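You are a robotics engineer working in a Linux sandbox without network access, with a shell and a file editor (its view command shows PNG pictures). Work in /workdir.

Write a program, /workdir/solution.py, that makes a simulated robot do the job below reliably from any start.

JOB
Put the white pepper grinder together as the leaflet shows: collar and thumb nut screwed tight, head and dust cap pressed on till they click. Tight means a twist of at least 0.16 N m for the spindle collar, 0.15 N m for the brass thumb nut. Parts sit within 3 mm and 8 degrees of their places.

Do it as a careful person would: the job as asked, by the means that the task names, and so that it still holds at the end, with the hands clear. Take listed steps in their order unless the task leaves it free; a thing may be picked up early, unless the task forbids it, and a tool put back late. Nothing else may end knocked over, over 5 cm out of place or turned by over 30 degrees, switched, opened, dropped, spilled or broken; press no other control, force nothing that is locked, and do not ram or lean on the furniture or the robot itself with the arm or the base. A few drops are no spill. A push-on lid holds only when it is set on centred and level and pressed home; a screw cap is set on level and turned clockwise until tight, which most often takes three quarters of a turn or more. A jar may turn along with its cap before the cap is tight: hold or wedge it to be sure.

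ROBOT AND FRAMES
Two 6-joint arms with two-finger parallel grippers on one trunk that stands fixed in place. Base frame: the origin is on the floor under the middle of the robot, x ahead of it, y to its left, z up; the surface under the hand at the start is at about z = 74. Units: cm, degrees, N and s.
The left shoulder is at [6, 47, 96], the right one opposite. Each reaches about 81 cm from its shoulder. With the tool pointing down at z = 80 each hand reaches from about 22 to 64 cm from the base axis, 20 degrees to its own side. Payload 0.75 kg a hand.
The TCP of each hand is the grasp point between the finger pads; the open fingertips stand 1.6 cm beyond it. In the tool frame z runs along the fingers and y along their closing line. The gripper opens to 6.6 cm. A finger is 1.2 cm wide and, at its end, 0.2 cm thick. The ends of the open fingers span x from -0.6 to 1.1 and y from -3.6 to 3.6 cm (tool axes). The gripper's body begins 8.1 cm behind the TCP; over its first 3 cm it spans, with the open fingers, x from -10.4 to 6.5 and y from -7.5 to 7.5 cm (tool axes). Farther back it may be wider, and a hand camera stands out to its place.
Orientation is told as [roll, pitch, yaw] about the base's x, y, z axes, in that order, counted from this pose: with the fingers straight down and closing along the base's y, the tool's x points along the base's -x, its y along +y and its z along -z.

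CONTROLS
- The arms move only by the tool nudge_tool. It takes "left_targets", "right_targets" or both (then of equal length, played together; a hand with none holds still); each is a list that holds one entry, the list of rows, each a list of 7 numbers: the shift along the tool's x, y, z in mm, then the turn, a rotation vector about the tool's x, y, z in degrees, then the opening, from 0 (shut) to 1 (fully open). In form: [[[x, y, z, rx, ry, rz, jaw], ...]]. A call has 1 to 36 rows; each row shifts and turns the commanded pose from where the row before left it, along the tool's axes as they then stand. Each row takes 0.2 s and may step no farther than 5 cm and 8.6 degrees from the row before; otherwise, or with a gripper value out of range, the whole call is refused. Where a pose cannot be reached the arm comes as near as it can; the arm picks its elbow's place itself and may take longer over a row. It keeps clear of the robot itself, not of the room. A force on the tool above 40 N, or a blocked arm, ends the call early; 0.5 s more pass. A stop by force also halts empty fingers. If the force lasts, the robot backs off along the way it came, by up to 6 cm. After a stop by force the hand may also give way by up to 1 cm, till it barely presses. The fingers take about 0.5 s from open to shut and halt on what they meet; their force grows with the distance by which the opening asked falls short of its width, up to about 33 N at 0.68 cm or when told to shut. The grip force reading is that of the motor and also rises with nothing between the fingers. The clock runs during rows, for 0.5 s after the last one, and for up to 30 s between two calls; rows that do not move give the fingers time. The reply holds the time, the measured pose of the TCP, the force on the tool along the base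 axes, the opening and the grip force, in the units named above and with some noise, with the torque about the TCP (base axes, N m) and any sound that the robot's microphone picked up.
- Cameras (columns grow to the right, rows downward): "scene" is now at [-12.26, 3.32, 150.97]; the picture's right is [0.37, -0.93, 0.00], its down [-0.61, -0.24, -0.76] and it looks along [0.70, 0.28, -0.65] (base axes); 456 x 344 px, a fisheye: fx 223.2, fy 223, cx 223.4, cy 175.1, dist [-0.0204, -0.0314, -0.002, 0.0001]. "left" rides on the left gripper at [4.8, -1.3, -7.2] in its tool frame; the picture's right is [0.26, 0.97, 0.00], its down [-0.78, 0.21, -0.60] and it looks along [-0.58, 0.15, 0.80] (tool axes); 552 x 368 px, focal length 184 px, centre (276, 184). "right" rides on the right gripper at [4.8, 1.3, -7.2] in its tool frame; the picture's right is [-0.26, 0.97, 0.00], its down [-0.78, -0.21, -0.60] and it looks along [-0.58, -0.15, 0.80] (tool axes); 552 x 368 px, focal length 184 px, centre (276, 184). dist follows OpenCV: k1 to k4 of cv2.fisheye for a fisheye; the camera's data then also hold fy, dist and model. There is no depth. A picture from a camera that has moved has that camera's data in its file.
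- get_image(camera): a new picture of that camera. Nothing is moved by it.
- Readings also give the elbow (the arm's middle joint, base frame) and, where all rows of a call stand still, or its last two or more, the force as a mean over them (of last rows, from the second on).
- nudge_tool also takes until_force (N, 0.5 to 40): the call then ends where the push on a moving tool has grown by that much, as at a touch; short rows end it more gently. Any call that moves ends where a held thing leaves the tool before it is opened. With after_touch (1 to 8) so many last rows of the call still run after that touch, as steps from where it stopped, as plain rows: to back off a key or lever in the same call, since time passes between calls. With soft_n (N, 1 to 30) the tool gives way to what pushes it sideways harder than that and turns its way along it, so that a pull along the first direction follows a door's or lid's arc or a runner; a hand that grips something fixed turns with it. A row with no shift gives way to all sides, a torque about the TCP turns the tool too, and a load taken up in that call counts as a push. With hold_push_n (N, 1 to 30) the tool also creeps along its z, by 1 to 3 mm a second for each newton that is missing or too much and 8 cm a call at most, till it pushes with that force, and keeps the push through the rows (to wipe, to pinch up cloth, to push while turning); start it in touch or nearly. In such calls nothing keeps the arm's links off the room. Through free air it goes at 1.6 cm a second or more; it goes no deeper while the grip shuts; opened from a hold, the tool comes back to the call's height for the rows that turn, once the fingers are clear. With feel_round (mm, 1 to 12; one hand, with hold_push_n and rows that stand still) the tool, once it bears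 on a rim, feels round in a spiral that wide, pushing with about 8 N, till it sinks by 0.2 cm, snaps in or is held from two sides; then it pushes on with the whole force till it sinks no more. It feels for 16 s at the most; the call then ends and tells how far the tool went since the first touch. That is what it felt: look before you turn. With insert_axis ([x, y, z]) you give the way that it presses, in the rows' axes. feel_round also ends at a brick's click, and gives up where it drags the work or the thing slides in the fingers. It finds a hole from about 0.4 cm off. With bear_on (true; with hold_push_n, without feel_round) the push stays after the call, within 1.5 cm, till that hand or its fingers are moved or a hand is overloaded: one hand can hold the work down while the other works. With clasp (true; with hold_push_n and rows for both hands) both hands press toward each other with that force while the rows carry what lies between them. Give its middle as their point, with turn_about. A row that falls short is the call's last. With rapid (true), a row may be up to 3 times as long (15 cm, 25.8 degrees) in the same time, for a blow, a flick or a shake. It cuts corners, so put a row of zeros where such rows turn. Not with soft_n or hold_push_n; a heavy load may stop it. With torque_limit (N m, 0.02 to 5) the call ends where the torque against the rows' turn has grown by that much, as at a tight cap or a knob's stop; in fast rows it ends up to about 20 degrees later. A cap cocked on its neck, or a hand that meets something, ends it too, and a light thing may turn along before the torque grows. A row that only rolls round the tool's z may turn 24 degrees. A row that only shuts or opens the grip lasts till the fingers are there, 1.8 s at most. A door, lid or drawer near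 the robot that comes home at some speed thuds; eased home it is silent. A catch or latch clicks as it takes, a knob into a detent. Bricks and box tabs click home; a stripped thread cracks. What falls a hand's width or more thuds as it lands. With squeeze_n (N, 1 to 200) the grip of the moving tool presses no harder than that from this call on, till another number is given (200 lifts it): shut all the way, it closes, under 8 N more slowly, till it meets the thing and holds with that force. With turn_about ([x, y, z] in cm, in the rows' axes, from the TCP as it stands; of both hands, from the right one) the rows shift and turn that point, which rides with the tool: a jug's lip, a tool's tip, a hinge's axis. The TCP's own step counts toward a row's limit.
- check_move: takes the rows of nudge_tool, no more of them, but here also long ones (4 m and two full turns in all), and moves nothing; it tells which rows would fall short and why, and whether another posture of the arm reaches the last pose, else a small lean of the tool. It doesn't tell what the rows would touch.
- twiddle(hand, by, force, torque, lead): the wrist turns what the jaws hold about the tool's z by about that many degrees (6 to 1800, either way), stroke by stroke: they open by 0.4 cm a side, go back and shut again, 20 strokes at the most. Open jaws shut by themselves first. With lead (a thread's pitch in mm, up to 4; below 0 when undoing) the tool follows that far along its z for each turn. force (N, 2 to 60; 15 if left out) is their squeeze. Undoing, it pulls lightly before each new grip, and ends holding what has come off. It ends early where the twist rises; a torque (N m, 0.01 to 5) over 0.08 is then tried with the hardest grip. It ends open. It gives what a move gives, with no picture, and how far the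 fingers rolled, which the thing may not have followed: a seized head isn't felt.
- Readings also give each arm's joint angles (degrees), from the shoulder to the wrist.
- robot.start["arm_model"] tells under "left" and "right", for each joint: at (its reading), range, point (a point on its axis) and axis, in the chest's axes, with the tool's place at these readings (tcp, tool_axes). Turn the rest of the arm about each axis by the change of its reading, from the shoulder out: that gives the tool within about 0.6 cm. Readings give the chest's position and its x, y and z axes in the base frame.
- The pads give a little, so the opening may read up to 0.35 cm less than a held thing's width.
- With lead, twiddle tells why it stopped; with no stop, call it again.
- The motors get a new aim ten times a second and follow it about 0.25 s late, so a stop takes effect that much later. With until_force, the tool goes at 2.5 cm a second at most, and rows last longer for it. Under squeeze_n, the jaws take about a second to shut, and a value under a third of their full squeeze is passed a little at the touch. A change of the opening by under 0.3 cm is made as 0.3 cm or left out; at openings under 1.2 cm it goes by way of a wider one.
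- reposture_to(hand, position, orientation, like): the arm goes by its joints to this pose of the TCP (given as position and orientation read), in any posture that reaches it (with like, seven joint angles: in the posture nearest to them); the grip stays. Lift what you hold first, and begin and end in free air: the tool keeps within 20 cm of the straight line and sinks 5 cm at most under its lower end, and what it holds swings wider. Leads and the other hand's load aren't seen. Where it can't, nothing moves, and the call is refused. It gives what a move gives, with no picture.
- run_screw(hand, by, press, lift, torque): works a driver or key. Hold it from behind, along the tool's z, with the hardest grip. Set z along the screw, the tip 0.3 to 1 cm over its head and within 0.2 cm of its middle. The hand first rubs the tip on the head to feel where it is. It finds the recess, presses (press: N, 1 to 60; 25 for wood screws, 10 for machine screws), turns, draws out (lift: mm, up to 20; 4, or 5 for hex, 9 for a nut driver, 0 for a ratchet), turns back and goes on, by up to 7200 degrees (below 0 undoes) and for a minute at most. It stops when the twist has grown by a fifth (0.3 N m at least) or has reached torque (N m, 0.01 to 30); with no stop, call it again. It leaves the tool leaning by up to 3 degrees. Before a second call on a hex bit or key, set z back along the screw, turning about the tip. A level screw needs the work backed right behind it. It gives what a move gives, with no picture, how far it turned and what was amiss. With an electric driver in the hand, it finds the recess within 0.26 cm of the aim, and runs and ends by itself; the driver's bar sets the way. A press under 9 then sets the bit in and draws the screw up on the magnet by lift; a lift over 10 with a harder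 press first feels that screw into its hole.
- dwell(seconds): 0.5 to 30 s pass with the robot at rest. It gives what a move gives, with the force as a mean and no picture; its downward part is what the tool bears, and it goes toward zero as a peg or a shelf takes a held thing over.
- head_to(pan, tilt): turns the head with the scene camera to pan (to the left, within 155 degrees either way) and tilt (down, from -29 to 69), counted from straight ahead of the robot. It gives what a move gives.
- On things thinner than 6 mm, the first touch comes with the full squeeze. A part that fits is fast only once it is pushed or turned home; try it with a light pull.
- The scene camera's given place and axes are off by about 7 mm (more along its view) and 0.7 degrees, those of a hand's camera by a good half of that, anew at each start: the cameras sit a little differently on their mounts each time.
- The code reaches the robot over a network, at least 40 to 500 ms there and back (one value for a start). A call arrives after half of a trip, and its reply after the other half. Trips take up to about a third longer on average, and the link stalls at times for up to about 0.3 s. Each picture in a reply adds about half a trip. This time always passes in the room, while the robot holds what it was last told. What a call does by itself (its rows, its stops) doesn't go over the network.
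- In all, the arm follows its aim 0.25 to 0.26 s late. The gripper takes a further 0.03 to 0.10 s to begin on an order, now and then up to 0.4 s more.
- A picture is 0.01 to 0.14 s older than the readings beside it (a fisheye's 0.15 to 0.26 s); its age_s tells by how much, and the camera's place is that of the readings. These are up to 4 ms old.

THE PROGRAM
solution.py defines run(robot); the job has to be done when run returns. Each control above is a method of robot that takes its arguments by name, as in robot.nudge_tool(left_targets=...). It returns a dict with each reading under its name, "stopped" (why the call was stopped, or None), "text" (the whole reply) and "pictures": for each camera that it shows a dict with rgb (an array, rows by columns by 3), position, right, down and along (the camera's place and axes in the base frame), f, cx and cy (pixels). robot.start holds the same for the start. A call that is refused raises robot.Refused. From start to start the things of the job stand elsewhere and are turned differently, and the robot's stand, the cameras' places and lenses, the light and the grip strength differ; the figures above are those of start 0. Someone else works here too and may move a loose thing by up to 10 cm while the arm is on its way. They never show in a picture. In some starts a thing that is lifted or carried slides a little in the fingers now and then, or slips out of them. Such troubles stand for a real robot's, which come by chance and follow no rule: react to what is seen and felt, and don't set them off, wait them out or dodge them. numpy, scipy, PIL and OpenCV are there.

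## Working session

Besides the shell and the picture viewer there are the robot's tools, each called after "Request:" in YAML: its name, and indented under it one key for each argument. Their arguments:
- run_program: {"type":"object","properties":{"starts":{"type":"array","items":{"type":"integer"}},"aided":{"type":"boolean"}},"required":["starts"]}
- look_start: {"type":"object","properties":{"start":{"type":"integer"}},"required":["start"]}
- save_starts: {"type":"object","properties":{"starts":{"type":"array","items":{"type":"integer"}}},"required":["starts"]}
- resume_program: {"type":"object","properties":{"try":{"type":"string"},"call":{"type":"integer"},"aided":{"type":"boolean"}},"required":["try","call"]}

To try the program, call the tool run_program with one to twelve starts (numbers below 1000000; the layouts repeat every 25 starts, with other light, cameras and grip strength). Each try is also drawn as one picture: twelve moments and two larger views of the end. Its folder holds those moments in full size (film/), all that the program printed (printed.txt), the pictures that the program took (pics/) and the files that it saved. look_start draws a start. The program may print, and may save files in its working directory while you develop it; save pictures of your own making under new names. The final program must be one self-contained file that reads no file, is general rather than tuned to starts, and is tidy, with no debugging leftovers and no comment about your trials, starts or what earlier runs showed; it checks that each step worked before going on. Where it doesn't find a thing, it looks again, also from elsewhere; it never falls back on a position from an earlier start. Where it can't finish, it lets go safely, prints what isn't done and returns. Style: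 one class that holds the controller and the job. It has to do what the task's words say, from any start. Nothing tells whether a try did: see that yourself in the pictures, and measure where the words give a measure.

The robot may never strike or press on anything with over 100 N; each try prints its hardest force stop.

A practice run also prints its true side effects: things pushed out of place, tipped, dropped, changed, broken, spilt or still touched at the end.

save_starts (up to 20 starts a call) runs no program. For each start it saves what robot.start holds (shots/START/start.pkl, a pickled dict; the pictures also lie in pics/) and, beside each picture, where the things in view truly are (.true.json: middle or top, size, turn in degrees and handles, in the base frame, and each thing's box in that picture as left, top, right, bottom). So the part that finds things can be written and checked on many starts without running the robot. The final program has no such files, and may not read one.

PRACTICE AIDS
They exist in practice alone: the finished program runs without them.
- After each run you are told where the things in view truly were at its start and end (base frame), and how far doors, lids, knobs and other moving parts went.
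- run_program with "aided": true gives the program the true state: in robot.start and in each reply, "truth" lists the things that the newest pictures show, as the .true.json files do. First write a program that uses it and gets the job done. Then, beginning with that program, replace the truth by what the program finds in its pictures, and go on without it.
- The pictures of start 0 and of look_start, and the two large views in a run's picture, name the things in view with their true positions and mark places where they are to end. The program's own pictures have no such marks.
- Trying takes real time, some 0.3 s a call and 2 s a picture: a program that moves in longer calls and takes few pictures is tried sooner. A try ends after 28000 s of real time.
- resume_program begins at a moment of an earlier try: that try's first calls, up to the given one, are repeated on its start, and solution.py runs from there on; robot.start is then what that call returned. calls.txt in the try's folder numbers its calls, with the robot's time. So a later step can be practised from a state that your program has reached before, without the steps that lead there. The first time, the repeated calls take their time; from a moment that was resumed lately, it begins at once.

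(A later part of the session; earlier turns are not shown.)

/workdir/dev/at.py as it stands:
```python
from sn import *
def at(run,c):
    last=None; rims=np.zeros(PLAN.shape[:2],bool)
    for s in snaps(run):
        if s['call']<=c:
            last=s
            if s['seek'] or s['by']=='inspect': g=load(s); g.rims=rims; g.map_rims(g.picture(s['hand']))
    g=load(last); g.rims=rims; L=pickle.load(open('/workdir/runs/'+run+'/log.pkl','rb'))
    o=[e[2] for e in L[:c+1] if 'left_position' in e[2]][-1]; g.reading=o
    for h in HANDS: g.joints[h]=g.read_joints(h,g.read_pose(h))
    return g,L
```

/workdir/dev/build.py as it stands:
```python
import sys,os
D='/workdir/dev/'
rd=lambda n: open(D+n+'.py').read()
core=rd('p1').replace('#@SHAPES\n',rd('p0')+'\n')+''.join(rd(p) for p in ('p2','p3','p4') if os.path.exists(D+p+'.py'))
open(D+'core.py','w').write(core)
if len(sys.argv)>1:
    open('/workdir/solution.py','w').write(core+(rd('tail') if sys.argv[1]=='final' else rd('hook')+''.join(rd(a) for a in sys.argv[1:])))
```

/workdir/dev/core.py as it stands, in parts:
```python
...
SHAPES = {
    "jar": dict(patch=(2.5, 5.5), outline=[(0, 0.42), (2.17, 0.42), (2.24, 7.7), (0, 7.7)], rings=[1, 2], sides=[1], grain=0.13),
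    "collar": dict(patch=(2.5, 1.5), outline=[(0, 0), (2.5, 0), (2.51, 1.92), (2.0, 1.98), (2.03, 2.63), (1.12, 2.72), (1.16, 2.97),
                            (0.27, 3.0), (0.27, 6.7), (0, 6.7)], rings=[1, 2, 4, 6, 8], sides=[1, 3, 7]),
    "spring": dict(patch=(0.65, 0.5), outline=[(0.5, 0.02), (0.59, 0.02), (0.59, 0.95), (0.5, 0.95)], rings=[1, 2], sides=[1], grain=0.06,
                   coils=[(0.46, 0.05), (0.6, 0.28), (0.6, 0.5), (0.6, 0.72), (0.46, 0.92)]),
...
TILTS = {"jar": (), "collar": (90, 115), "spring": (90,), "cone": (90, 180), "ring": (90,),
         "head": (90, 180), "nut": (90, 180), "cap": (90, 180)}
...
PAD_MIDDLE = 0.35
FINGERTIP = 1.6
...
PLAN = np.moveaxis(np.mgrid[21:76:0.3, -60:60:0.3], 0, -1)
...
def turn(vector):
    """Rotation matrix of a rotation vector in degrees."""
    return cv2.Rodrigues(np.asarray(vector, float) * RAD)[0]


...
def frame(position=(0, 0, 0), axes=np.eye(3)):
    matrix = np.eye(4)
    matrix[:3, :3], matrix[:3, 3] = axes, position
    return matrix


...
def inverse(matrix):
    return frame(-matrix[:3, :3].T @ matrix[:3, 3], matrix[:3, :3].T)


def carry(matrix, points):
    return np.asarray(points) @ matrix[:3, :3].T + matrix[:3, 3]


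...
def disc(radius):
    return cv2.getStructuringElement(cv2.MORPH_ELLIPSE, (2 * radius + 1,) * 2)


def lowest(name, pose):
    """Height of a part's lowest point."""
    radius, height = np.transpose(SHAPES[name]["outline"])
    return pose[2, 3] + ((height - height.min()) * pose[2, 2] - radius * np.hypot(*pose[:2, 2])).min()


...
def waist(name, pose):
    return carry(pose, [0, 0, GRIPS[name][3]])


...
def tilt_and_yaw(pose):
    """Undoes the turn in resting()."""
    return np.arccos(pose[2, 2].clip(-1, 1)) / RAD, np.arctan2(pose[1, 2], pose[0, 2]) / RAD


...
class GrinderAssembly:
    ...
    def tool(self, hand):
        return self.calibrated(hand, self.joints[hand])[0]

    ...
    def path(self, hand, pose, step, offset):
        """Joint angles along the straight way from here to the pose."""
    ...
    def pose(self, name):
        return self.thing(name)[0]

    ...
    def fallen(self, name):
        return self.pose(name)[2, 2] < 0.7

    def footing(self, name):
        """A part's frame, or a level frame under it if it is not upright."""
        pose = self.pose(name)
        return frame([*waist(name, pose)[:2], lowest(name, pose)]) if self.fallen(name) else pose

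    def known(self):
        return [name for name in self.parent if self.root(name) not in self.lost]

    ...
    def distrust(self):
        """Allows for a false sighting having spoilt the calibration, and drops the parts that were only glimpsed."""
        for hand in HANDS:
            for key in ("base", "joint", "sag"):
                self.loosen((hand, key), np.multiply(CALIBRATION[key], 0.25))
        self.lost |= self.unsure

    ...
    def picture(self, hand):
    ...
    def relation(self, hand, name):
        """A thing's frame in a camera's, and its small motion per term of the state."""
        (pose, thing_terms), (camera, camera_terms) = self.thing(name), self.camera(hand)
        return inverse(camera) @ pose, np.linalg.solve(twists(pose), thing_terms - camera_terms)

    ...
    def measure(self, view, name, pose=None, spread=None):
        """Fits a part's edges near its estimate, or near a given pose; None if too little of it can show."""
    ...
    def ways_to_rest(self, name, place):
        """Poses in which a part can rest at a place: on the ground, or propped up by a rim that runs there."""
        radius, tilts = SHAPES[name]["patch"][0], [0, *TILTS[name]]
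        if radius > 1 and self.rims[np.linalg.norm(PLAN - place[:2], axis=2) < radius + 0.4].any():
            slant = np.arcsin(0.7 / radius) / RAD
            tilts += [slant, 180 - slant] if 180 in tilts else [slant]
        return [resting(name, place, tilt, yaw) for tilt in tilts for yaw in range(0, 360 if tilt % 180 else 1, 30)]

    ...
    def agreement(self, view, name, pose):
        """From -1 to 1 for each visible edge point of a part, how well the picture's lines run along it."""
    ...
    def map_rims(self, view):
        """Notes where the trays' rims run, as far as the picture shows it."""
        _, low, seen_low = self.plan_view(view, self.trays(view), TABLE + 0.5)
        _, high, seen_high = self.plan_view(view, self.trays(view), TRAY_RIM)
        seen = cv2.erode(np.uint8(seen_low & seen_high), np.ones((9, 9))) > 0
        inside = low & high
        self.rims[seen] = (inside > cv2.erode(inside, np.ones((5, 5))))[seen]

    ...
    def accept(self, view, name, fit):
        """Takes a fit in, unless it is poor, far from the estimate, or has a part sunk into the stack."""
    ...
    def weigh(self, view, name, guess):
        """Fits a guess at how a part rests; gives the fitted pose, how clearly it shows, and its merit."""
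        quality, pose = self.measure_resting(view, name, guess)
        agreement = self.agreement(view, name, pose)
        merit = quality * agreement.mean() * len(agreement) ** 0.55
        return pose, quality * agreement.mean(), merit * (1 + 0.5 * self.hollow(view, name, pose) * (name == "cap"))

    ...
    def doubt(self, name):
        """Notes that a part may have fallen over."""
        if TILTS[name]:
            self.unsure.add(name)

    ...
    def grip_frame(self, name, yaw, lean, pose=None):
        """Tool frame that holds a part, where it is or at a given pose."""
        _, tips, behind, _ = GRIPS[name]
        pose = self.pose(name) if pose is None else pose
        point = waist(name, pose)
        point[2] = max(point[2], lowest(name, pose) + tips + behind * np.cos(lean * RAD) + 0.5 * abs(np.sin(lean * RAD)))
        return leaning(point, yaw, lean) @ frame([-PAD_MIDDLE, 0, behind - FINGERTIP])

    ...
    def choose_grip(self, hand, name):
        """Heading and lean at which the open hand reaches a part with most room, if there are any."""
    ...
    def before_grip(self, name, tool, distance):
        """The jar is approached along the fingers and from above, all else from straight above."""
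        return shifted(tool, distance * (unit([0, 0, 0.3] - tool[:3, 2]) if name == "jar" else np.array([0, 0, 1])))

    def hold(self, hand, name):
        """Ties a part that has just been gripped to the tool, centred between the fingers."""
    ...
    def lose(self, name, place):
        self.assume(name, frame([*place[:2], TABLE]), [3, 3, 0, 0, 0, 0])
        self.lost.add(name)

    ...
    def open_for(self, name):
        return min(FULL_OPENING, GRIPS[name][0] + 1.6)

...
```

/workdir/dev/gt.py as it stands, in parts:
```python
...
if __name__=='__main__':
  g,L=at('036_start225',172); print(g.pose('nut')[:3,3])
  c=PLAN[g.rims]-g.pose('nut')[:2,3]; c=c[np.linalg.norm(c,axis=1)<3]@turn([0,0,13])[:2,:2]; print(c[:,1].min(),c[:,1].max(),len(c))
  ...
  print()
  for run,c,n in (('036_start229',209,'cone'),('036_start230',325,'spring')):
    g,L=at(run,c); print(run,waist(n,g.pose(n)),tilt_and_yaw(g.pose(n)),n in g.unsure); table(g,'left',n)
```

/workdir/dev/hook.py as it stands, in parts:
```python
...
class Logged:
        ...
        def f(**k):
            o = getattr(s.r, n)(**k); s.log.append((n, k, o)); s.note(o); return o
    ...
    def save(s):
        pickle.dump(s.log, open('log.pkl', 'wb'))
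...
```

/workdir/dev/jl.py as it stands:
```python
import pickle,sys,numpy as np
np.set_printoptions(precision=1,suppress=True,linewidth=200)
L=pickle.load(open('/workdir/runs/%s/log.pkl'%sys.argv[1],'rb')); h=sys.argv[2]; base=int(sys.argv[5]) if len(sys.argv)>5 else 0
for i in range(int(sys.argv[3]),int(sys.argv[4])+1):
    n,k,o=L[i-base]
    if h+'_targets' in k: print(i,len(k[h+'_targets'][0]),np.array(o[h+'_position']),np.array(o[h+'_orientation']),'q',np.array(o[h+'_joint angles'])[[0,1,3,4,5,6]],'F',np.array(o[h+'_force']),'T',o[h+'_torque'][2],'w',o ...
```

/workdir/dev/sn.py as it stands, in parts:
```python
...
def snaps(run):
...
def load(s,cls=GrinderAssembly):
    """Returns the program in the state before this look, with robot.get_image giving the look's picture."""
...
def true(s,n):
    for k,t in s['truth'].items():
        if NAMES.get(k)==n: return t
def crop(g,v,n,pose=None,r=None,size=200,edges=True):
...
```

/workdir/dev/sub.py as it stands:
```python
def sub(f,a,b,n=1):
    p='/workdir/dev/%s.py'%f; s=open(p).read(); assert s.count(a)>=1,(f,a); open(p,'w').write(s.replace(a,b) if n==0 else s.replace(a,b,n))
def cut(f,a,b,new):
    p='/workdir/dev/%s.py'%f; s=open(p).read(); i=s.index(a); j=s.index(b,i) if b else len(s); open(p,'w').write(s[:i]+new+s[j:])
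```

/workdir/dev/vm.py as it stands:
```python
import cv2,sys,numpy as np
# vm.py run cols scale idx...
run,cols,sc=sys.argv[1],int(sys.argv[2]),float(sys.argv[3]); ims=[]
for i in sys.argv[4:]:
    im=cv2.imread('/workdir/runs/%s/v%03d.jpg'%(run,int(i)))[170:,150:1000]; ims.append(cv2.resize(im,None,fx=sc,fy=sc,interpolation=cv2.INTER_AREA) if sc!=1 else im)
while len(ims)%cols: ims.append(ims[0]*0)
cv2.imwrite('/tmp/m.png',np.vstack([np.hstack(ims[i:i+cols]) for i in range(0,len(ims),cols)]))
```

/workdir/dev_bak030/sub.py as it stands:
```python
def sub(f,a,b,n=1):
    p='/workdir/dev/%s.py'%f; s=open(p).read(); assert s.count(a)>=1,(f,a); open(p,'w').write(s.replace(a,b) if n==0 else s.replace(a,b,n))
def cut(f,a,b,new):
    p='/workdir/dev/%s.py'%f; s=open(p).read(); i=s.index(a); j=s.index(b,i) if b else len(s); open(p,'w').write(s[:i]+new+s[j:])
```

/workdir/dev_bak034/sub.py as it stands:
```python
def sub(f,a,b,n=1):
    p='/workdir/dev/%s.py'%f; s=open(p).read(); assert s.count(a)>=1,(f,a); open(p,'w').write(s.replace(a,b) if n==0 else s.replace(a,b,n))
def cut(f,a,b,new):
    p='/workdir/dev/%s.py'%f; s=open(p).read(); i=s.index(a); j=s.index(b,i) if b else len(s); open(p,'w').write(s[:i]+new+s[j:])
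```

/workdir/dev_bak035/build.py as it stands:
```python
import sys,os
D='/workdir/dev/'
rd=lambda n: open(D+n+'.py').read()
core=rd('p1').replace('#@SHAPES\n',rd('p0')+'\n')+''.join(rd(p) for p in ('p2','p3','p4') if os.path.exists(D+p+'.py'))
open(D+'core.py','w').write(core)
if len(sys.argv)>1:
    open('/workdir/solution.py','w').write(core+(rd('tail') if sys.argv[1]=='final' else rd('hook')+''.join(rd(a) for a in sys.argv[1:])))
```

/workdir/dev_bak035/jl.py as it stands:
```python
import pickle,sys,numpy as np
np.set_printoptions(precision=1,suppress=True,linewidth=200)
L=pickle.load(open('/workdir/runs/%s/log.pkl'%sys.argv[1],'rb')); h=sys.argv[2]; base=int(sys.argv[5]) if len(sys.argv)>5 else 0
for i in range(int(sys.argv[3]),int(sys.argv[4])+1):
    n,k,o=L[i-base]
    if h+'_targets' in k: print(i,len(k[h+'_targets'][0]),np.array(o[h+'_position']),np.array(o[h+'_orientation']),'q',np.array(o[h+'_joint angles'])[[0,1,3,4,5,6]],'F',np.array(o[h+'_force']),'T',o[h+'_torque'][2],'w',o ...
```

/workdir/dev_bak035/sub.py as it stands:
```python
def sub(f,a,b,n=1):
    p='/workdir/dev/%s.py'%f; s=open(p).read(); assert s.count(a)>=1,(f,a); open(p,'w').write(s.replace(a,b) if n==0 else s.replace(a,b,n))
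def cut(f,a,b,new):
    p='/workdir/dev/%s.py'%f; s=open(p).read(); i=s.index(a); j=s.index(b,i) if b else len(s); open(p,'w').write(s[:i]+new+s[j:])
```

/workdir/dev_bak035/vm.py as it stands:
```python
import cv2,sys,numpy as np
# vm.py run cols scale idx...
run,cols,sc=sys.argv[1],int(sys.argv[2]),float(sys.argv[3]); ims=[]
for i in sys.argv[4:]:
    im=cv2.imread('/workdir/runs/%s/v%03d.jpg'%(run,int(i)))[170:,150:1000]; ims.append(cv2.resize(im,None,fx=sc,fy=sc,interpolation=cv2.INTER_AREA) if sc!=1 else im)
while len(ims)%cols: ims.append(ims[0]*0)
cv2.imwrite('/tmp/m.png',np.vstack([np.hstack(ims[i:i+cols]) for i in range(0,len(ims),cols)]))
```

```bash
cd /workdir && cat > /tmp/e4.py <<'EOF'
from sub import sub,cut
sub('p2','''            grey = (colours.min(1) > 0.66 * colours.max(1)) & (colours[:, 1] > 0.5 * np.percentile(colours[:, 1], 90))
''','''            balanced = colours / self.white.get(hand, 1)
            grey = balanced.min(1) > (0.87 if hand in self.white else 0.66) * balanced.max(1)
            grey &= colours[:, 1] > 0.5 * np.percentile(colours[:, 1], 90)
''')
sub('p1','< 0.05 else None','< 0.15 else None')
sub('p1','def resting(name','''def ground_under(name, pose):
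    return np.r_[waist(name, pose)[:2], lowest(name, pose)]


def resting(name''')
sub('p1','np.subtract(place, [*waist(name, pose)[:2], lowest(name, pose)])','place - ground_under(name, pose)')
sub('p2','frame([*waist(name, pose)[:2], lowest(name, pose)]) if','frame(ground_under(name, pose)) if')
sub('p3','place = self.footing(name)[:3, 3]\n','place = ground_under(name, self.pose(name))\n')
sub('hook',"s.footing(n)[:3,3]","ground_under(n,s.pose(n))")
sub('p0','"cone": (90, 180)','"cone": (73, 90, 180)')
EOF
PYTHONPATH=$PYTHONPATH:/workdir/dev python /tmp/e4.py; python - <<'EOF'
s=open('/workdir/dev/at.py').read()
s=s.replace("if s['seek'] or s['by']=='inspect': g=load(s); g.rims=rims; g.map_rims(g.picture(s['hand']))","""if s['seek'] or s['by']=='inspect':
                g=load(s); g.rims=rims; white=white or g.white; g.white=white; g.map_rims(g.picture(s['hand']))""").replace("last=None;","last=None; white=None;").replace("g=load(last); g.rims=rims;","g=load(last); g.rims=rims; g.white=white;")
open('/workdir/dev/at.py','w').write(s)
EOF
PYTHONPATH=$PYTHONPATH:/workdir/dev python dev/gt.py;  grep "look.*spring" runs/036_start230/trace.txt | sed -n '/c32[0-9] /,$p' | grep -o "^c[0-9]*\|.spring [^ ]*" | tr '\n' ' '
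```

```text
[ 55.27 -35.53  75.89]
-1.927637050419155 -0.42096639116107937 46
right [  3.92   2.45  -1.9  -38.     0.02  -0.18   1.1 ] False False
right [ 4.11  2.   13.1  46.    0.08 -0.26  1.11] [ 13.  35. 118.   0. -19.  -1.] True
right [  4.69   3.   -46.9   46.    -0.21  -0.19   1.11] False False
right [  5.01   3.5  103.1   46.    -0.18  -0.19   1.11] False False
right [  5.13   2.7  -16.9  -38.    -0.14  -0.3    1.1 ] False False
right [  5.14   3.7  -76.9  -38.    -0.18  -0.07   1.1 ] [-2. 54. 71. 39. 72. 57.] True
right [  5.27   3.45 -61.9  -38.    -0.23  -0.21   1.1 ] [-0. 60. 57. 33. 84. 51.] True
right [  5.34   2.2   13.1  -38.     0.1   -0.39   1.1 ] False False
right [  5.34   2.5  -16.9   46.    -0.36  -0.3    1.11] [ 24.  38. 112.  76. -29. -44.] True
right [ 5.43  2.25 -1.9  46.   -0.25 -0.4   1.11] [ 18.  36. 117.  39. -21. -25.] True
right [ 5.44  2.5  43.1  46.   -0.16 -0.37  1.11] [  2.  38. 112. -76. -29.  43.] True
right [ 5.45  2.25 28.1  46.    0.19 -0.4   1.11] [  7.  36. 117. -39. -21.  23.] True
right [  5.55   2.95 -31.9  -38.    -0.3   -0.32   1.1 ] False False
right [  5.76   3.25 -61.9   46.    -0.31  -0.31   1.11] False False

036_start229 [55.5  11.12 75.5 ] (np.float64(90.0), np.float64(-27.667551367813875)) True
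left [  3.38   0.34 -27.67 -38.    -0.26  -0.38   1.23] False False
left [  3.78   0.74 -27.67 -20.    -0.31  -0.38   5.51] False False
left [  5.6    2.56 -27.67  15.    -0.26  -0.38   5.97] [37. 57. 56. -3. 52. 11.] True
left [  5.8    2.76 -27.67   0.    -0.27  -0.38   6.6 ] False False
left [  5.9    2.86 152.33  46.    -0.26  -0.38   1.25] False False
left [  6.3    3.26 152.33  30.    -0.26  -0.38   3.83] False False
left [  8.31   5.08 152.33 -20.    -0.4   -0.38   5.51] [  37.   52.   66.   -5.   41. -167.] True
left [  8.32   5.28 152.33  15.    -0.37  -0.38   5.97] False False
left [  8.71   5.48 152.33   0.    -0.4   -0.38   6.6 ] False False
left [  9.07   2.16 -27.67  30.    -0.48  -0.86   3.83] [ 38.  49.  76. -11.  26.  19.] True
left [ 12.36   5.06 152.33 -38.    -0.75  -0.91   1.23] [  37.   47.   86.   -9.    9. -169.] True
left [ 12.84   2.14 -27.67  46.    -1.2   -1.34   1.25] [36. 46. 90.  2. -3. -1.] True
036_start230 [57.16 41.25 74.59] (np.float64(88.6295343501868), np.float64(50.089911474123284)) False
left [ -3.05   1.15  50.09 -38.     1.53   1.53   2.03] False False
left [ -2.65   1.55  50.09 -20.     3.24   3.91   6.3 ] [-2. 59. 54. 22. 81. 44.] True
left [ -2.15   2.05 230.09  46.     1.55   1.55   2.05] False False
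left [ -1.75   2.45 230.09  30.     3.38   4.03   4.62] [  -4.   66.   43.   29.   92. -137.] True
left [-0.45  3.75 50.09 15.    1.51  1.59  6.76] [ 10.  44.  83. -11.  47.  71.] True
left [-0.25  3.95 50.09  0.    2.47  2.61  7.3 ] [ 4. 48. 73.  7. 59. 54.] True
left [  0.45   4.65 230.09 -20.     1.2    1.28   6.3 ] [  12.   43.   87.  -19.   44. -100.] True
left [  0.65   4.85 230.09  15.     3.03   3.59   6.76] [   0.   55.   62.   19.   74. -134.] True
left [ 0.67  3.35 50.09 30.    0.44  0.48  4.62] [ 15.  43.  90. -35.  42.  96.] True
left [  0.85   5.05 230.09   0.     2.48   2.64   7.3 ] [   5.   48.   75.    7.   58. -125.] True
left [  4.77   4.25 230.09 -38.    -0.06   0.17   2.03] [ 19.  44.  93. -49.  44. -69.] True
left [ 7.13  2.95 50.09 46.   -0.52 -0.26  2.05] False False
c325 !spring 0.65/0/-0.06 c328  spring 0.58/0/0.00 c330  spring 0.47/1/0.00 c332 !spring 0.34/1/0.08 c335  spring 0.72/0/0.00 c343 !spring 0.43/0/-0.05 c346  spring 0.74/0/0.00 c354 !spring 0.47/0/-0.08 c357  spring 0.71/0/0.00 c365 !spring 0.51/0/-0.09 c368  spring 0.79/0/0.00 c376 !spring 0.50/0/-0.15 c379  spring 0.77/0/0.00 c387 !spring 0.42/1/-0.09 c390  spring 0.83/0/0.00 c404 !spring 0.49/1/-0.09 
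```

```bash
cd /workdir && cat > /tmp/t9.py <<'EOF'
from sn import *
ims=[]
for s in snaps('036_start230'):
    if 318<s['call']<360 and (s['by']=='inspect' or s['by']=='take') and len(ims)<15:
        g=load(s); v=g.picture(s['hand'])
        if s['by']=='inspect':
            G=g.ways_to_rest('spring',ground_under('spring',g.pose('spring'))); R=[g.weigh(v,'spring',q) for q in G]; b=np.argmax([r[2] for r in R]); P=R[b][0]
        else: P=g.measure(v,'spring')['pose']
        a=g.agreement(v,'spring',P); print(s['call'],s['by'],np.round(tilt_and_yaw(P)),len(a),a.mean().round(2),np.linalg.norm(g.relation(s['hand'],'spring')[0][:3,3]).round(1))
        ims.append(crop(g,v,'spring',P,size=220,r=1.1))
save(ims,5)
EOF
PYTHONPATH=$PYTHONPATH:/workdir/dev python /tmp/t9.py
```

```text
319 inspect [  90. -132.] 60 0.21 14.8
321 inspect [90. 51.] 67 0.3 15.2
323 inspect [90. 51.] 70 0.3 14.3
325 take [88. 50.] 44 -0.06 19.9
330 take [   0. -127.] 58 0.17 18.9
332 take [  0. -13.] 66 0.08 15.2
337 inspect [  90. -134.] 60 0.29 15.0
339 inspect [  90. -131.] 67 0.36 14.7
341 inspect [  90. -124.] 69 0.25 14.5
343 take [  91. -126.] 49 -0.05 20.0
348 inspect [90. 46.] 62 0.22 14.8
350 inspect [  90. -131.] 67 0.34 15.0
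352 inspect [  90. -126.] 68 0.31 14.0
354 take [  91. -127.] 49 -0.08 20.1
359 inspect [  90. -130.] 60 0.2 14.7
```

View /tmp/m.png

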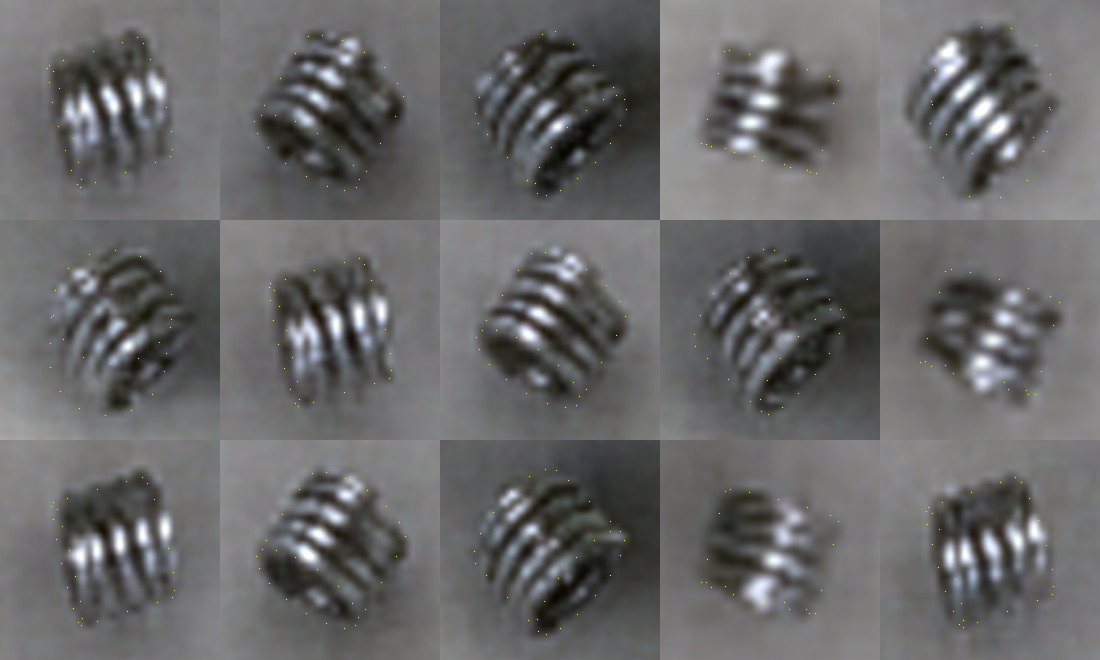

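```bash
cd /workdir && cat > /tmp/e5.py <<'EOF'
from sub import sub,cut
sub('p3','''        too_near = name == "spring" and self.parent[name] == view["hand"]
        return too_near or self''','''        blurry = name == "spring" and (self.parent[name] == view["hand"] or self.fallen(name))
        return blurry or self''')
sub('p3','''        if TILTS[name]:
            self.unsure.add(name)''','''        self.missed.add(name)
        if TILTS[name]:
            self.unsure.add(name)''')
sub('p2','np.ones((5, 5))))[seen]','disc(1)))[seen]')
EOF
PYTHONPATH=$PYTHONPATH:/workdir/dev python /tmp/e5.py; cat > /tmp/t10.py <<'EOF'
from sn import *
for run in ('036_start225','036_start226','036_start227','036_start229'):
    white=None; k=0
    for s in snaps(run):
        if white is None: white=load(s).white
        if s['by']!='inspect': continue
        k+=1
        if k>12: break
        g=load(s); g.white=white; g.rims=np.zeros(PLAN.shape[:2],bool); v=g.picture(s['hand']); g.map_rims(v)
        n=next(iter(g.unsure&set(g.known()))); t=true(s,n)
        G=g.ways_to_rest(n,ground_under(n,g.pose(n))); R=[g.weigh(v,n,q) for q in G]; P=R[np.argmax([r[2] for r in R])][0]
        mid=carry(P,[0,0,np.max(SHAPES[n]['outline'],0)[1]/2]); off=mid[:2]-t['centre'][:2]
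        c=PLAN[g.rims]-off; c=c[np.linalg.norm(c-t['centre'][:2],axis=1)<3.5]
        if not len(c): continue
        T=min((x for x in s['truth'].values() if 'tray' in x['name']),key=lambda x:np.linalg.norm(np.subtract(x['centre'],t['centre'])))
        u=np.abs((c-T['centre'][:2])@turn([0,0,T['yaw']])[:2,:2]); d=u.max(1)[u.min(1)<8.5]
        if len(d): print(run[-3:],s['call'],n,off,len(d),'%.2f %.2f %.2f'%(d.min(),np.median(d),d.max()))
EOF
PYTHONPATH=$PYTHONPATH:/workdir/dev python /tmp/t10.py
```

```text
225 163 nut [0.03 0.35] 17 9.69 9.85 10.01
225 165 nut [0.06 0.22] 17 9.57 9.75 9.88
225 167 nut [-0.04  0.29] 18 9.65 9.85 9.97
226 63 nut [0.28 0.17] 22 9.77 9.82 9.88
226 65 nut [0.35 0.1 ] 21 9.64 9.89 9.95
226 67 nut [0.25 0.09] 22 9.66 9.90 9.96
226 115 nut [0.09 0.34] 20 9.69 9.79 9.89
226 117 nut [0.12 0.06] 20 9.72 9.82 9.92
226 119 nut [0.08 0.23] 20 9.89 9.99 10.09
226 190 ring [0.01 0.33] 24 9.64 9.78 9.84
226 194 ring [-0.13  0.2 ] 24 9.67 9.88 9.99
226 196 ring [-0.12  0.26] 24 9.69 9.94 10.01
227 102 nut [-0.96 -0.18] 19 9.56 9.71 9.85
227 104 nut [-0.85  0.02] 18 9.54 9.67 9.80
227 106 nut [-0.88 -0.17] 19 9.69 9.83 9.97
229 62 nut [0.16 0.19] 17 9.69 9.86 10.04
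229 64 nut [ 0.07 -0.05] 17 9.58 9.71 9.86
229 66 nut [-0.01  0.07] 17 9.67 9.83 9.96
229 126 collar [-0.16  0.07] 6 9.33 9.61 9.89
229 128 collar [1.06 2.18] 8 10.85 11.11 11.39
229 130 collar [-0.27  0.02] 1 9.20 9.20 9.20
229 165 ring [-0.28  0.01] 21 9.75 9.85 9.96
229 167 ring [-0.31 -0.17] 22 9.71 9.82 9.93
229 169 ring [-0.33 -0.13] 22 9.69 9.80 9.91
229 205 cone [-0.3   0.01] 20 9.63 9.77 9.92
229 207 cone [-0.31 -0.16] 21 9.64 9.75 9.85
229 209 cone [-0.33 -0.08] 21 9.60 9.80 9.93
```

```bash
cd /workdir && cat > /tmp/e6.py <<'EOF'
from sub import sub,cut
sub('p3','rims = PLAN[self.rims][::2]','rims = PLAN[self.rims]')
sub('p3','''            way = [self.before_grip(name, tool, distance) for''','''            between = np.abs(carry(inverse(tool), obstacles) - [PAD_MIDDLE, 0, 0]) < [0.4, self.open_for(name) / 2, FINGERTIP]
            if between.all(1).any():
                continue
            way = [self.before_grip(name, tool, distance) for''')
EOF
PYTHONPATH=$PYTHONPATH:/workdir/dev python /tmp/e6.py; sed -i "s/('036_start229',209,'cone'),('036_start230',325,'spring')/('036_start229',209,'cone'),/; s/g,L=at(run,c); print(run/g,L=at(run,c); g.assume(n,resting(n,[55.5,11.2,74.4],73,90),[0]*6); print(run/" dev/gt.py; PYTHONPATH=$PYTHONPATH:/workdir/dev python dev/gt.py | cut -c1-110; sed -n '/^c11[0-9] /,/^c14[0-9] /p;/^c18[0-9] /,/^c24[0-9] /p' runs/036_start226/trace.txt | sed 's/merits.*TRUE//' | grep -v " grip " | cut -c1-190
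```

```text
[ 55.27 -35.53  75.89]
-1.927637050419155 -1.568216768314791 16
right [  3.41   6.1  103.1  -20.     0.44   0.65   5.46] [ 21.  48.  76. -23.  62. -70.] True
right [  3.52   6.3  103.1   15.     0.49   0.68   5.95] [   7.   46.   77.   17.   59. -106.] True
right [  3.63   6.1  -76.9  -20.     0.34   0.44   5.46] [ 4. 48. 76. 22. 62. 69.] True
right [  3.68   6.3  -76.9   15.     0.41   0.6    5.95] [ 19.  46.  77. -18.  60. 105.] True
right [  3.69   6.5  103.1    0.     0.51   0.82   7.33] [ 13.  45.  78.  -0.  57. -90.] True
right [  3.85   6.5  -76.9    0.     0.42   0.62   7.33] [13. 45. 78. -0. 57. 89.] True
right [  4.16   5.85  88.1  -20.     0.21   0.34   5.46] [ 21.  51.  69. -20.  69. -59.] True
right [  4.2    5.9  -76.9   30.     0.21   0.55   3.73] [ 24.  50.  74. -33.  67. 117.] True
right [  4.24   5.9  103.1   30.     0.21   0.21   3.73] [   1.   50.   75.   32.   66. -118.] True
right [  4.25   3.7  -76.9  -38.    -0.03  -0.07   1.1 ] [-2. 54. 71. 39. 72. 57.] True
right [ 4.39  6.25 88.1   0.    0.23  0.36  7.33] [ 13.  45.  78.  -0.  57. -75.] True
right [ 4.42  2.25 -1.9  46.   -0.25 -0.27  1.11] [ 18.  36. 117.  39. -21. -25.] True
right [ 4.45  3.25 88.1  46.   -0.15 -0.09  1.11] False False
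right [  4.55   3.   -46.9   46.    -0.13  -0.19   1.11] False False

036_start229 [55.5  11.2  75.53] (np.float64(73.0), np.float64(90.0)) True
left [  0.34   3.11 270.   -20.     0.48   0.48   5.51] False False
left [ 1.44  3.11 90.    0.    0.21  0.21  6.49] False False
left [  1.45   3.51 270.     0.     0.26   0.26   6.49] False False
left [ 1.53  4.53 90.   15.    0.6   0.72  5.99] False False
left [ 1.65  4.13 90.   30.    0.34  0.34  3.83] False False
left [  2.93   2.71 270.   -38.    -0.03  -0.03   1.23] False False
left [ 3.96  3.73 90.   46.   -0.03 -0.03  1.25] False False
left [ 11.14   0.89 270.    46.    -1.28  -1.2    1.25] False True
left [ 11.14   1.69 270.    15.    -1.18  -0.47   5.99] [ 32.  63.  43.  14.  66. -63.] True
left [ 11.43   1.29 270.    30.    -1.27  -0.55   3.83] [ 27.  58.  57.  33.  55. -80.] True
left [ 12.45   2.31  90.   -38.    -1.27  -0.86   1.23] [24. 58. 63. 46. 52. 88.] True
left [ 12.85   2.71  90.   -20.    -1.27  -0.47   5.51] [ 30.  60.  51.  20.  60. 111.] True
c113 spot nut 0.20 [ 56.93 -32.67  75.15] (array([ 57.1, -33.5,  73.9]), 90)
c113 look right v28 head 0.63/1/0.73 !cap 0.12/2/0.15 nut 0.40/0/0.00
c119 inspect right nut True views 3 tilt 89 yaw -61 [ 56.74 -33.16  76.35] clar [0.26 0.1  0.15]  (array([ 57.1, -33.5,  73.9]), 90, -152.0, 77.1)
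c121 look right v30 nut 0.57/6/0.49 !cap 0.00/0/-0.00 head 0.70/1/0.68
c123 look right v31 nut 0.53/3/0.51 !cap 0.00/0/-0.00
c125 look right v32 nut 0.46/3/0.51 !cap 0.02/0/0.00
c127 look right v33 nut 0.39/3/0.49
c128 take right nut True 2.14 29.7 [ 56.9 -32.4  76.3] (array([ 57.3, -33.3,  73.9]), 90)
c137 EVENT nudge_tool ['right_targets'] ['stopped in row 4 (right hand): the held thing left the tool; the commanded pose is now the measured one'] [-0.2, -0.1, 0.0] [-1.6, -2.0, -1.0]
c137 TROUBLE in fetch ('nut',)
c146 spot nut 0.49 [ 36.82 -15.14  74.  ] (array([ 36.5, -15.5,  74. ]), 0)
c181 DETOUR left run
c186 spot ring 0.03 [67.64 13.01 75.75] (array([48.4, 14.4, 74.4]), 0)
c186 look left v45 collar 0.47/1/0.47 cone 0.76/0/0.59 spring 0.57/0/0.27 jar 0.68/1/0.00
c188 spot ring 0.47 [48.31 14.67 74.4 ] (array([48.4, 14.4, 74.4]), 0)
c188 look left v46 collar 0.45/0/0.47 cone 0.66/0/0.66 !spring 0.34/0/0.16 ring 0.65/0/0.00
c190 DETOUR left inspect
c196 inspect left ring True views 3 tilt 0 yaw 8 [48.26 14.65 75.5 ] clar [0.5  0.42 0.43]  (array([48.4, 14.4, 74.4]), 0, 80.0, 76.6)
c198 look left v48 ring 0.60/1/0.74 collar 0.48/1/0.45 cone 0.75/0/0.48 !spring 0.52/0/0.13
c200 look left v49 ring 0.67/0/0.75 collar 0.55/0/0.50 cone 0.77/0/0.46 spring 0.52/0/0.19
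c202 look left v50 ring 0.59/0/0.74 collar 0.50/1/0.50 cone 0.77/0/0.63 spring 0.45/0/0.33
c202 take left ring False 5.08 0.0 [48.31 14.69 74.42] (array([48.4, 14.4, 74.4]), 0)
c205 spot ring 0.01 [69.3  17.71 74.  ] (array([48.4, 14.4, 74.4]), 0)
c205 look left v51 collar 0.48/0/0.48 cone 0.74/0/0.57 !spring 0.46/0/0.14 jar 0.66/0/0.00
c207 spot ring 0.48 [48.28 14.68 74.4 ] (array([48.4, 14.4, 74.4]), 0)
c207 look left v52 collar 0.46/0/0.46 cone 0.76/0/0.66 spring 0.42/0/0.20 ring 0.65/0/0.00
c209 look left v53 ring 0.60/0/0.73 collar 0.49/1/0.48 cone 0.79/0/0.48 !spring 0.34/0/0.06
c211 look left v54 ring 0.62/1/0.73 collar 0.54/1/0.50 cone 0.63/0/0.22 spring 0.57/1/0.25
c213 look left v55 ring 0.60/0/0.74 collar 0.50/0/0.48 cone 0.76/0/0.48 !spring 0.39/0/0.07
c213 take left ring False 5.08 0.1 [48.29 14.68 74.42] (array([48.4, 14.4, 74.4]), 0)
c216 spot ring 0.05 [68.66 12.22 74.  ] (array([48.4, 14.4, 74.4]), 0)
c216 look left v56 collar 0.52/1/0.49 cone 0.74/0/0.59 !spring 0.56/0/0.16 jar 0.63/0/0.00
c218 spot ring 0.49 [48.29 14.71 74.4 ] (array([48.4, 14.4, 74.4]), 0)
c218 look left v57 collar 0.45/0/0.47 cone 0.68/0/0.65 !spring 0.50/0/0.09 ring 0.67/0/0.00
c220 DETOUR left inspect
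c226 inspect left ring True views 3 tilt 0 yaw -22 [48.29 14.7  75.5 ] clar [0.51 0.42 0.44]  (array([48.4, 14.4, 74.4]), 0, 80.0, 76.6)
c228 look left v59 ring 0.60/0/0.72 collar 0.53/1/0.51 cone 0.75/0/0.63 spring 0.43/0/0.35
c230 look left v60 ring 0.61/0/0.68 collar 0.55/1/0.54 cone 0.76/0/0.61 spring 0.44/0/0.37
c232 look left v61 ring 0.59/1/0.61 collar 0.55/0/0.59 spring 0.49/1/0.38
c236 TROUBLE in fetch ('ring',)
```

```bash
cd /workdir && cat > /tmp/e7.py <<'EOF'
from sub import sub,cut
sub('p3','''                return False
        else:
            return False
        for distance''','''                return False
        for distance''')
EOF
PYTHONPATH=$PYTHONPATH:/workdir/dev python /tmp/e7.py; sed -n '/^c226 /,/^c256 /p' runs/036_start226/trace.txt | grep "grip\|take" | cut -c1-120; python dev/jl.py 036_start226 left 230 238; python dev/vm.py 036_start226 2 0.5 61 62 32 33
```

```text
c226 grip ('left', 'ring') [-22.36  19.99]
c226 grip ('left', 'ring') [-22.36  19.99]
c228 grip ('left', 'ring') [-22.34  19.99]
c242 grip ('left', 'ring') [-22.37  19.98]
c242 grip ('left', 'ring') [-22.37  19.98]
c244 grip ('left', 'ring') [-7.36 19.97]
c246 grip ('left', 'ring') [-7.36 24.97]
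c254 take left ring True 3.38 29.7 [48.25 14.57 74.42] (array([48.4, 14.3, 74.4]), 0)
c261 grip ('left', 'collar') [-32.85  20.1 ]
c261 grip ('left', 'collar') [-32.85  20.1 ]
c263 grip ('left', 'collar') [-32.24  20.01]
c270 take left collar True 4.87 30.6 [52.59 17.45 74.4 ] (array([52.7, 17.2, 74.4]), 0)
c278 grip ('left', 'collar') [-136.74   -4.83]
c300 grip ('left', 'collar') [24.65 30.  ]
c348 grip ('left', 'collar') [-5.47 30.  ]
c355 grip ('left', 'collar') [-118.76   -7.43]
c355 grip ('left', 'collar') [-118.76   -7.43]
c357 grip ('left', 'collar') [-118.72   -7.35]
c364 take left collar True 4.87 30.0 [47.56 11.92 75.08] (array([46.8, 10.3, 73.5]), 28)
c372 grip ('left', 'cone') [ 8.44 20.12]
c372 grip ('left', 'cone') [ 8.44 20.12]
c374 grip ('left', 'cone') [-6.56 20.11]
c376 grip ('left', 'cone') [-6.56 20.12]
c385 take left cone True 2.05 30.1 [60.05 25.59 74.42] (array([60.3, 25.3, 74.4]), 1)
c394 grip ('left', 'cone') [235.14  30.  ]
c400 grip ('left', 'cone') [ -9.91 -20.  ]
c400 grip ('left', 'cone') [ -9.91 -20.  ]
c402 grip ('left', 'cone') [ -9.86 -20.  ]
c412 take left cone True 1.92 29.7 [49.24 26.85 76.02] (array([49.3, 26.5, 74.4]), 180)
c425 grip ('left', 'cone') [-46.15  20.  ]
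c431 grip ('left', 'cone') [-46.2  46. ]
c431 grip ('left', 'cone') [-46.2  46. ]
c434 take left cone False 3.81 0.2 [33.32 18.46 75.6 ] (array([33.3, 18.3, 74. ]), 180)
c438 grip ('left', 'cone') [-46.14  20.  ]
c438 grip ('left', 'cone') [-46.14  20.  ]
c440 grip ('left', 'cone') [-46.26  20.01]
c448 take left cone True 1.92 30.2 [33.18 18.56 73.99] (array([33.3, 18.2, 74.1]), 179)
c455 grip ('right', 'nut') [34.28 20.  ]
c455 grip ('right', 'nut') [34.28 20.  ]
c457 take right nut False 3.97 0.1 [ 55.49 -29.69  74.4 ] (array([ 56.2, -33.4,  73.9]), 90)
c523 grip ('right', 'nut') [264.74  30.  ]
c529 grip ('right', 'nut') [271.12  30.  ]
c529 grip ('right', 'nut') [271.12  30.  ]
c531 grip ('right', 'nut') [ 90.49 -20.  ]
c533 grip ('right', 'nut') [270.37  30.  ]
c535 take right nut False 3.97 0.0 [ 56.12 -34.29  75.6 ] (array([ 56.2, -33.4,  73.9]), 90)
231 6 [48.3 14.6 79.7] [ -2.2 -19.8 -19.5] q [39.1 36.7 90.4 -8.  33.8 25.1] F [-1.4  1.9  3. ] T 0.01 w 5.08 
233 10 [48.7 14.3 78. ] [ -2.4 -21.  -19.8] q [39.1 39.  90.1 -9.  30.6 25.8] F [-10.5   7.8  13.2] T 0.13 w 5.08 
234 6 [48.8 14.2 78. ] [ -2.5 -21.3 -19.6] q [39.1 39.  90.2 -9.2 30.1 26.2] F [-0.4 -1.2 19.1] T 0.11 w 5.08 
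235 6 [48.8 14.3 78. ] [ -2.4 -21.2 -19.9] q [39.1 39.  90.2 -9.1 30.2 25.8] F [-3.1  0.6 20.4] T 0.02 w 5.05 
236 6 [48.8 14.3 77.9] [ -2.5 -21.2 -19.9] q [39.1 39.  90.3 -8.9 30.2 25.6] F [ 0.9 -2.9 25.1] T 0.0 w 5.05 
```

View /tmp/m.png

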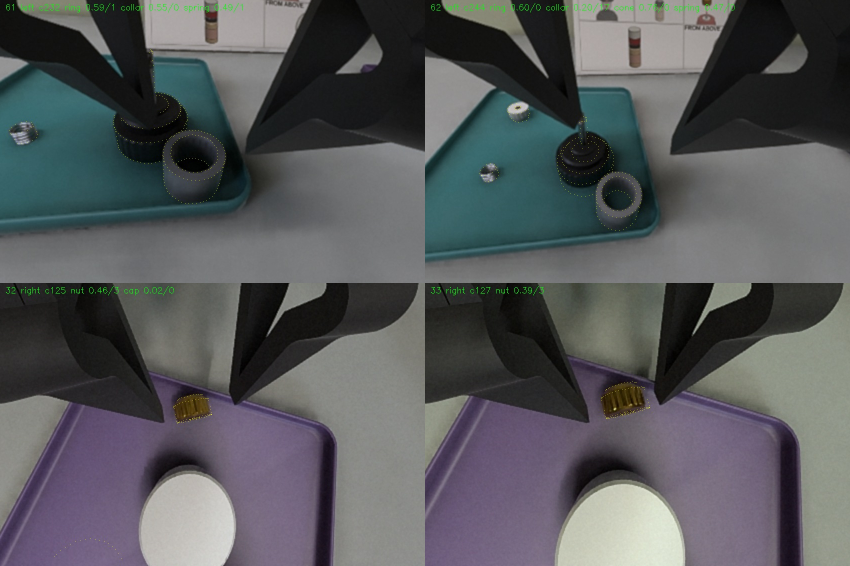

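```bash
cd /workdir && cat > /tmp/t11.py <<'EOF'
from sn import *
import collections
R=collections.defaultdict(list)
for run in sorted(os.path.basename(r) for r in glob.glob('/workdir/runs/03[1-6]_*')):
    if not os.path.exists('/workdir/runs/'+run+'/snaps.bin'): continue
    for s in snaps(run):
        if s['call']>900: break
        if s['by']!='take': continue
        st=pickle.loads(s['state'])
        ns=[n for n in st['parent'] if st['parent'][n] is None and st['anchor'][n][2,2]<.7 and n not in st['lost'] and n not in st['unsure']]
        if not ns: continue
        g=load(s); h=s['hand']
        for n in ns:
            t=true(s,n); d=g.tool(h)[:3,3]-waist(n,g.pose(n))
            if not t or np.hypot(*d[:2])>3 or abs(t['tilt']-tilt_and_yaw(g.pose(n))[0])>20: continue
            v=g.picture(h); f=g.measure(v,n)
            if not f: continue
            ok=g.accept(v,n,f); k=min((10,6,2.8,0),key=lambda a:abs(a+.9-d[2]))
            R[n,round(t['tilt']/90)*90,k].append('%s'%('.' if ok else '[%s %.2f/%.0f/%.2f]'%(run[-3:],f['quality'],f['surprise'],g.agreement(v,n,f['pose']).mean())))
for k in sorted(R):
    if k[2]: print(k,''.join(R[k]))
EOF
PYTHONPATH=$PYTHONPATH:/workdir/dev python /tmp/t11.py
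```

```text
('cone', 180, 2.8) .
('cone', 180, 6) .
('cone', 180, 10) .
('nut', 90, 2.8) ..........
('nut', 90, 6) ..........
('nut', 90, 10) .............
('nut', 180, 2.8) ..................
('nut', 180, 6) [200 0.50/22/0.58].................
('nut', 180, 10) ...................
('spring', 90, 10) .......
```

```bash
cd /workdir && cat > /tmp/e8.py <<'EOF'
from sub import sub,cut
sub('p3','''        self.missed.add(name)
        if TILTS''','''        if TILTS''')
sub('p1','''        self.lost, self.unsure, self.missed, self.decoys = set(), set(), set(), []
''','''        self.lost, self.unsure, self.decoys, self.setbacks = set(), set(), [], 0
''')
sub('p3','''            self.lose(name, waist(name, self.pose(name)))
            if name in self.missed:
                self.doubt(name)
            self.missed.add(name)
''','''            if self.setbacks or self.pose(name)[2, 2] < 0.98:
                self.doubt(name)
            self.setbacks += 1
            self.lose(name, waist(name, self.pose(name)))
''')
sub('p3','''        self.hold(hand, name)
        return True''','''        self.hold(hand, name)
        self.setbacks = 0
        return True''')
sub('p4','''            self.distrust()
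''','''            self.setbacks += 1
            self.distrust()
''')
sub('p3','''        """Heading and lean at which the open hand reaches a part with most room, if there are any."""
''','''        """Heading and lean at which the open hand reaches a part with most room, if there are any.

        After setbacks chance has a say, so that a grip that fails is not chosen for ever.
        """
        random = np.random.default_rng(self.setbacks)
''')
sub('p3','''            tool = self.grip_frame(name, yaw, lean)
            between''','''            cost += 0.6 * min(self.setbacks, 5) * random.random()
            tool = self.grip_frame(name, yaw, lean)
            between''')
sub('p3','else [name]).get(name):','else [name]).get(name, True):')
sub('x36','; s.missed.discard(n)','')
EOF
PYTHONPATH=$PYTHONPATH:/workdir/dev python /tmp/e8.py; python dev/build.py x36; grep -n "missed" dev/core.py; PYTHONPATH=$PYTHONPATH:/workdir/dev python - <<'EOF'
from at import *
g,L=at('036_start225',172); print(g.choose_grip('right','nut')); g.setbacks=2; print(g.choose_grip('right','nut'))
EOF
```

```text
(np.float64(103.09564319443035), -20)
(np.float64(-76.90435680556965), -20)
```

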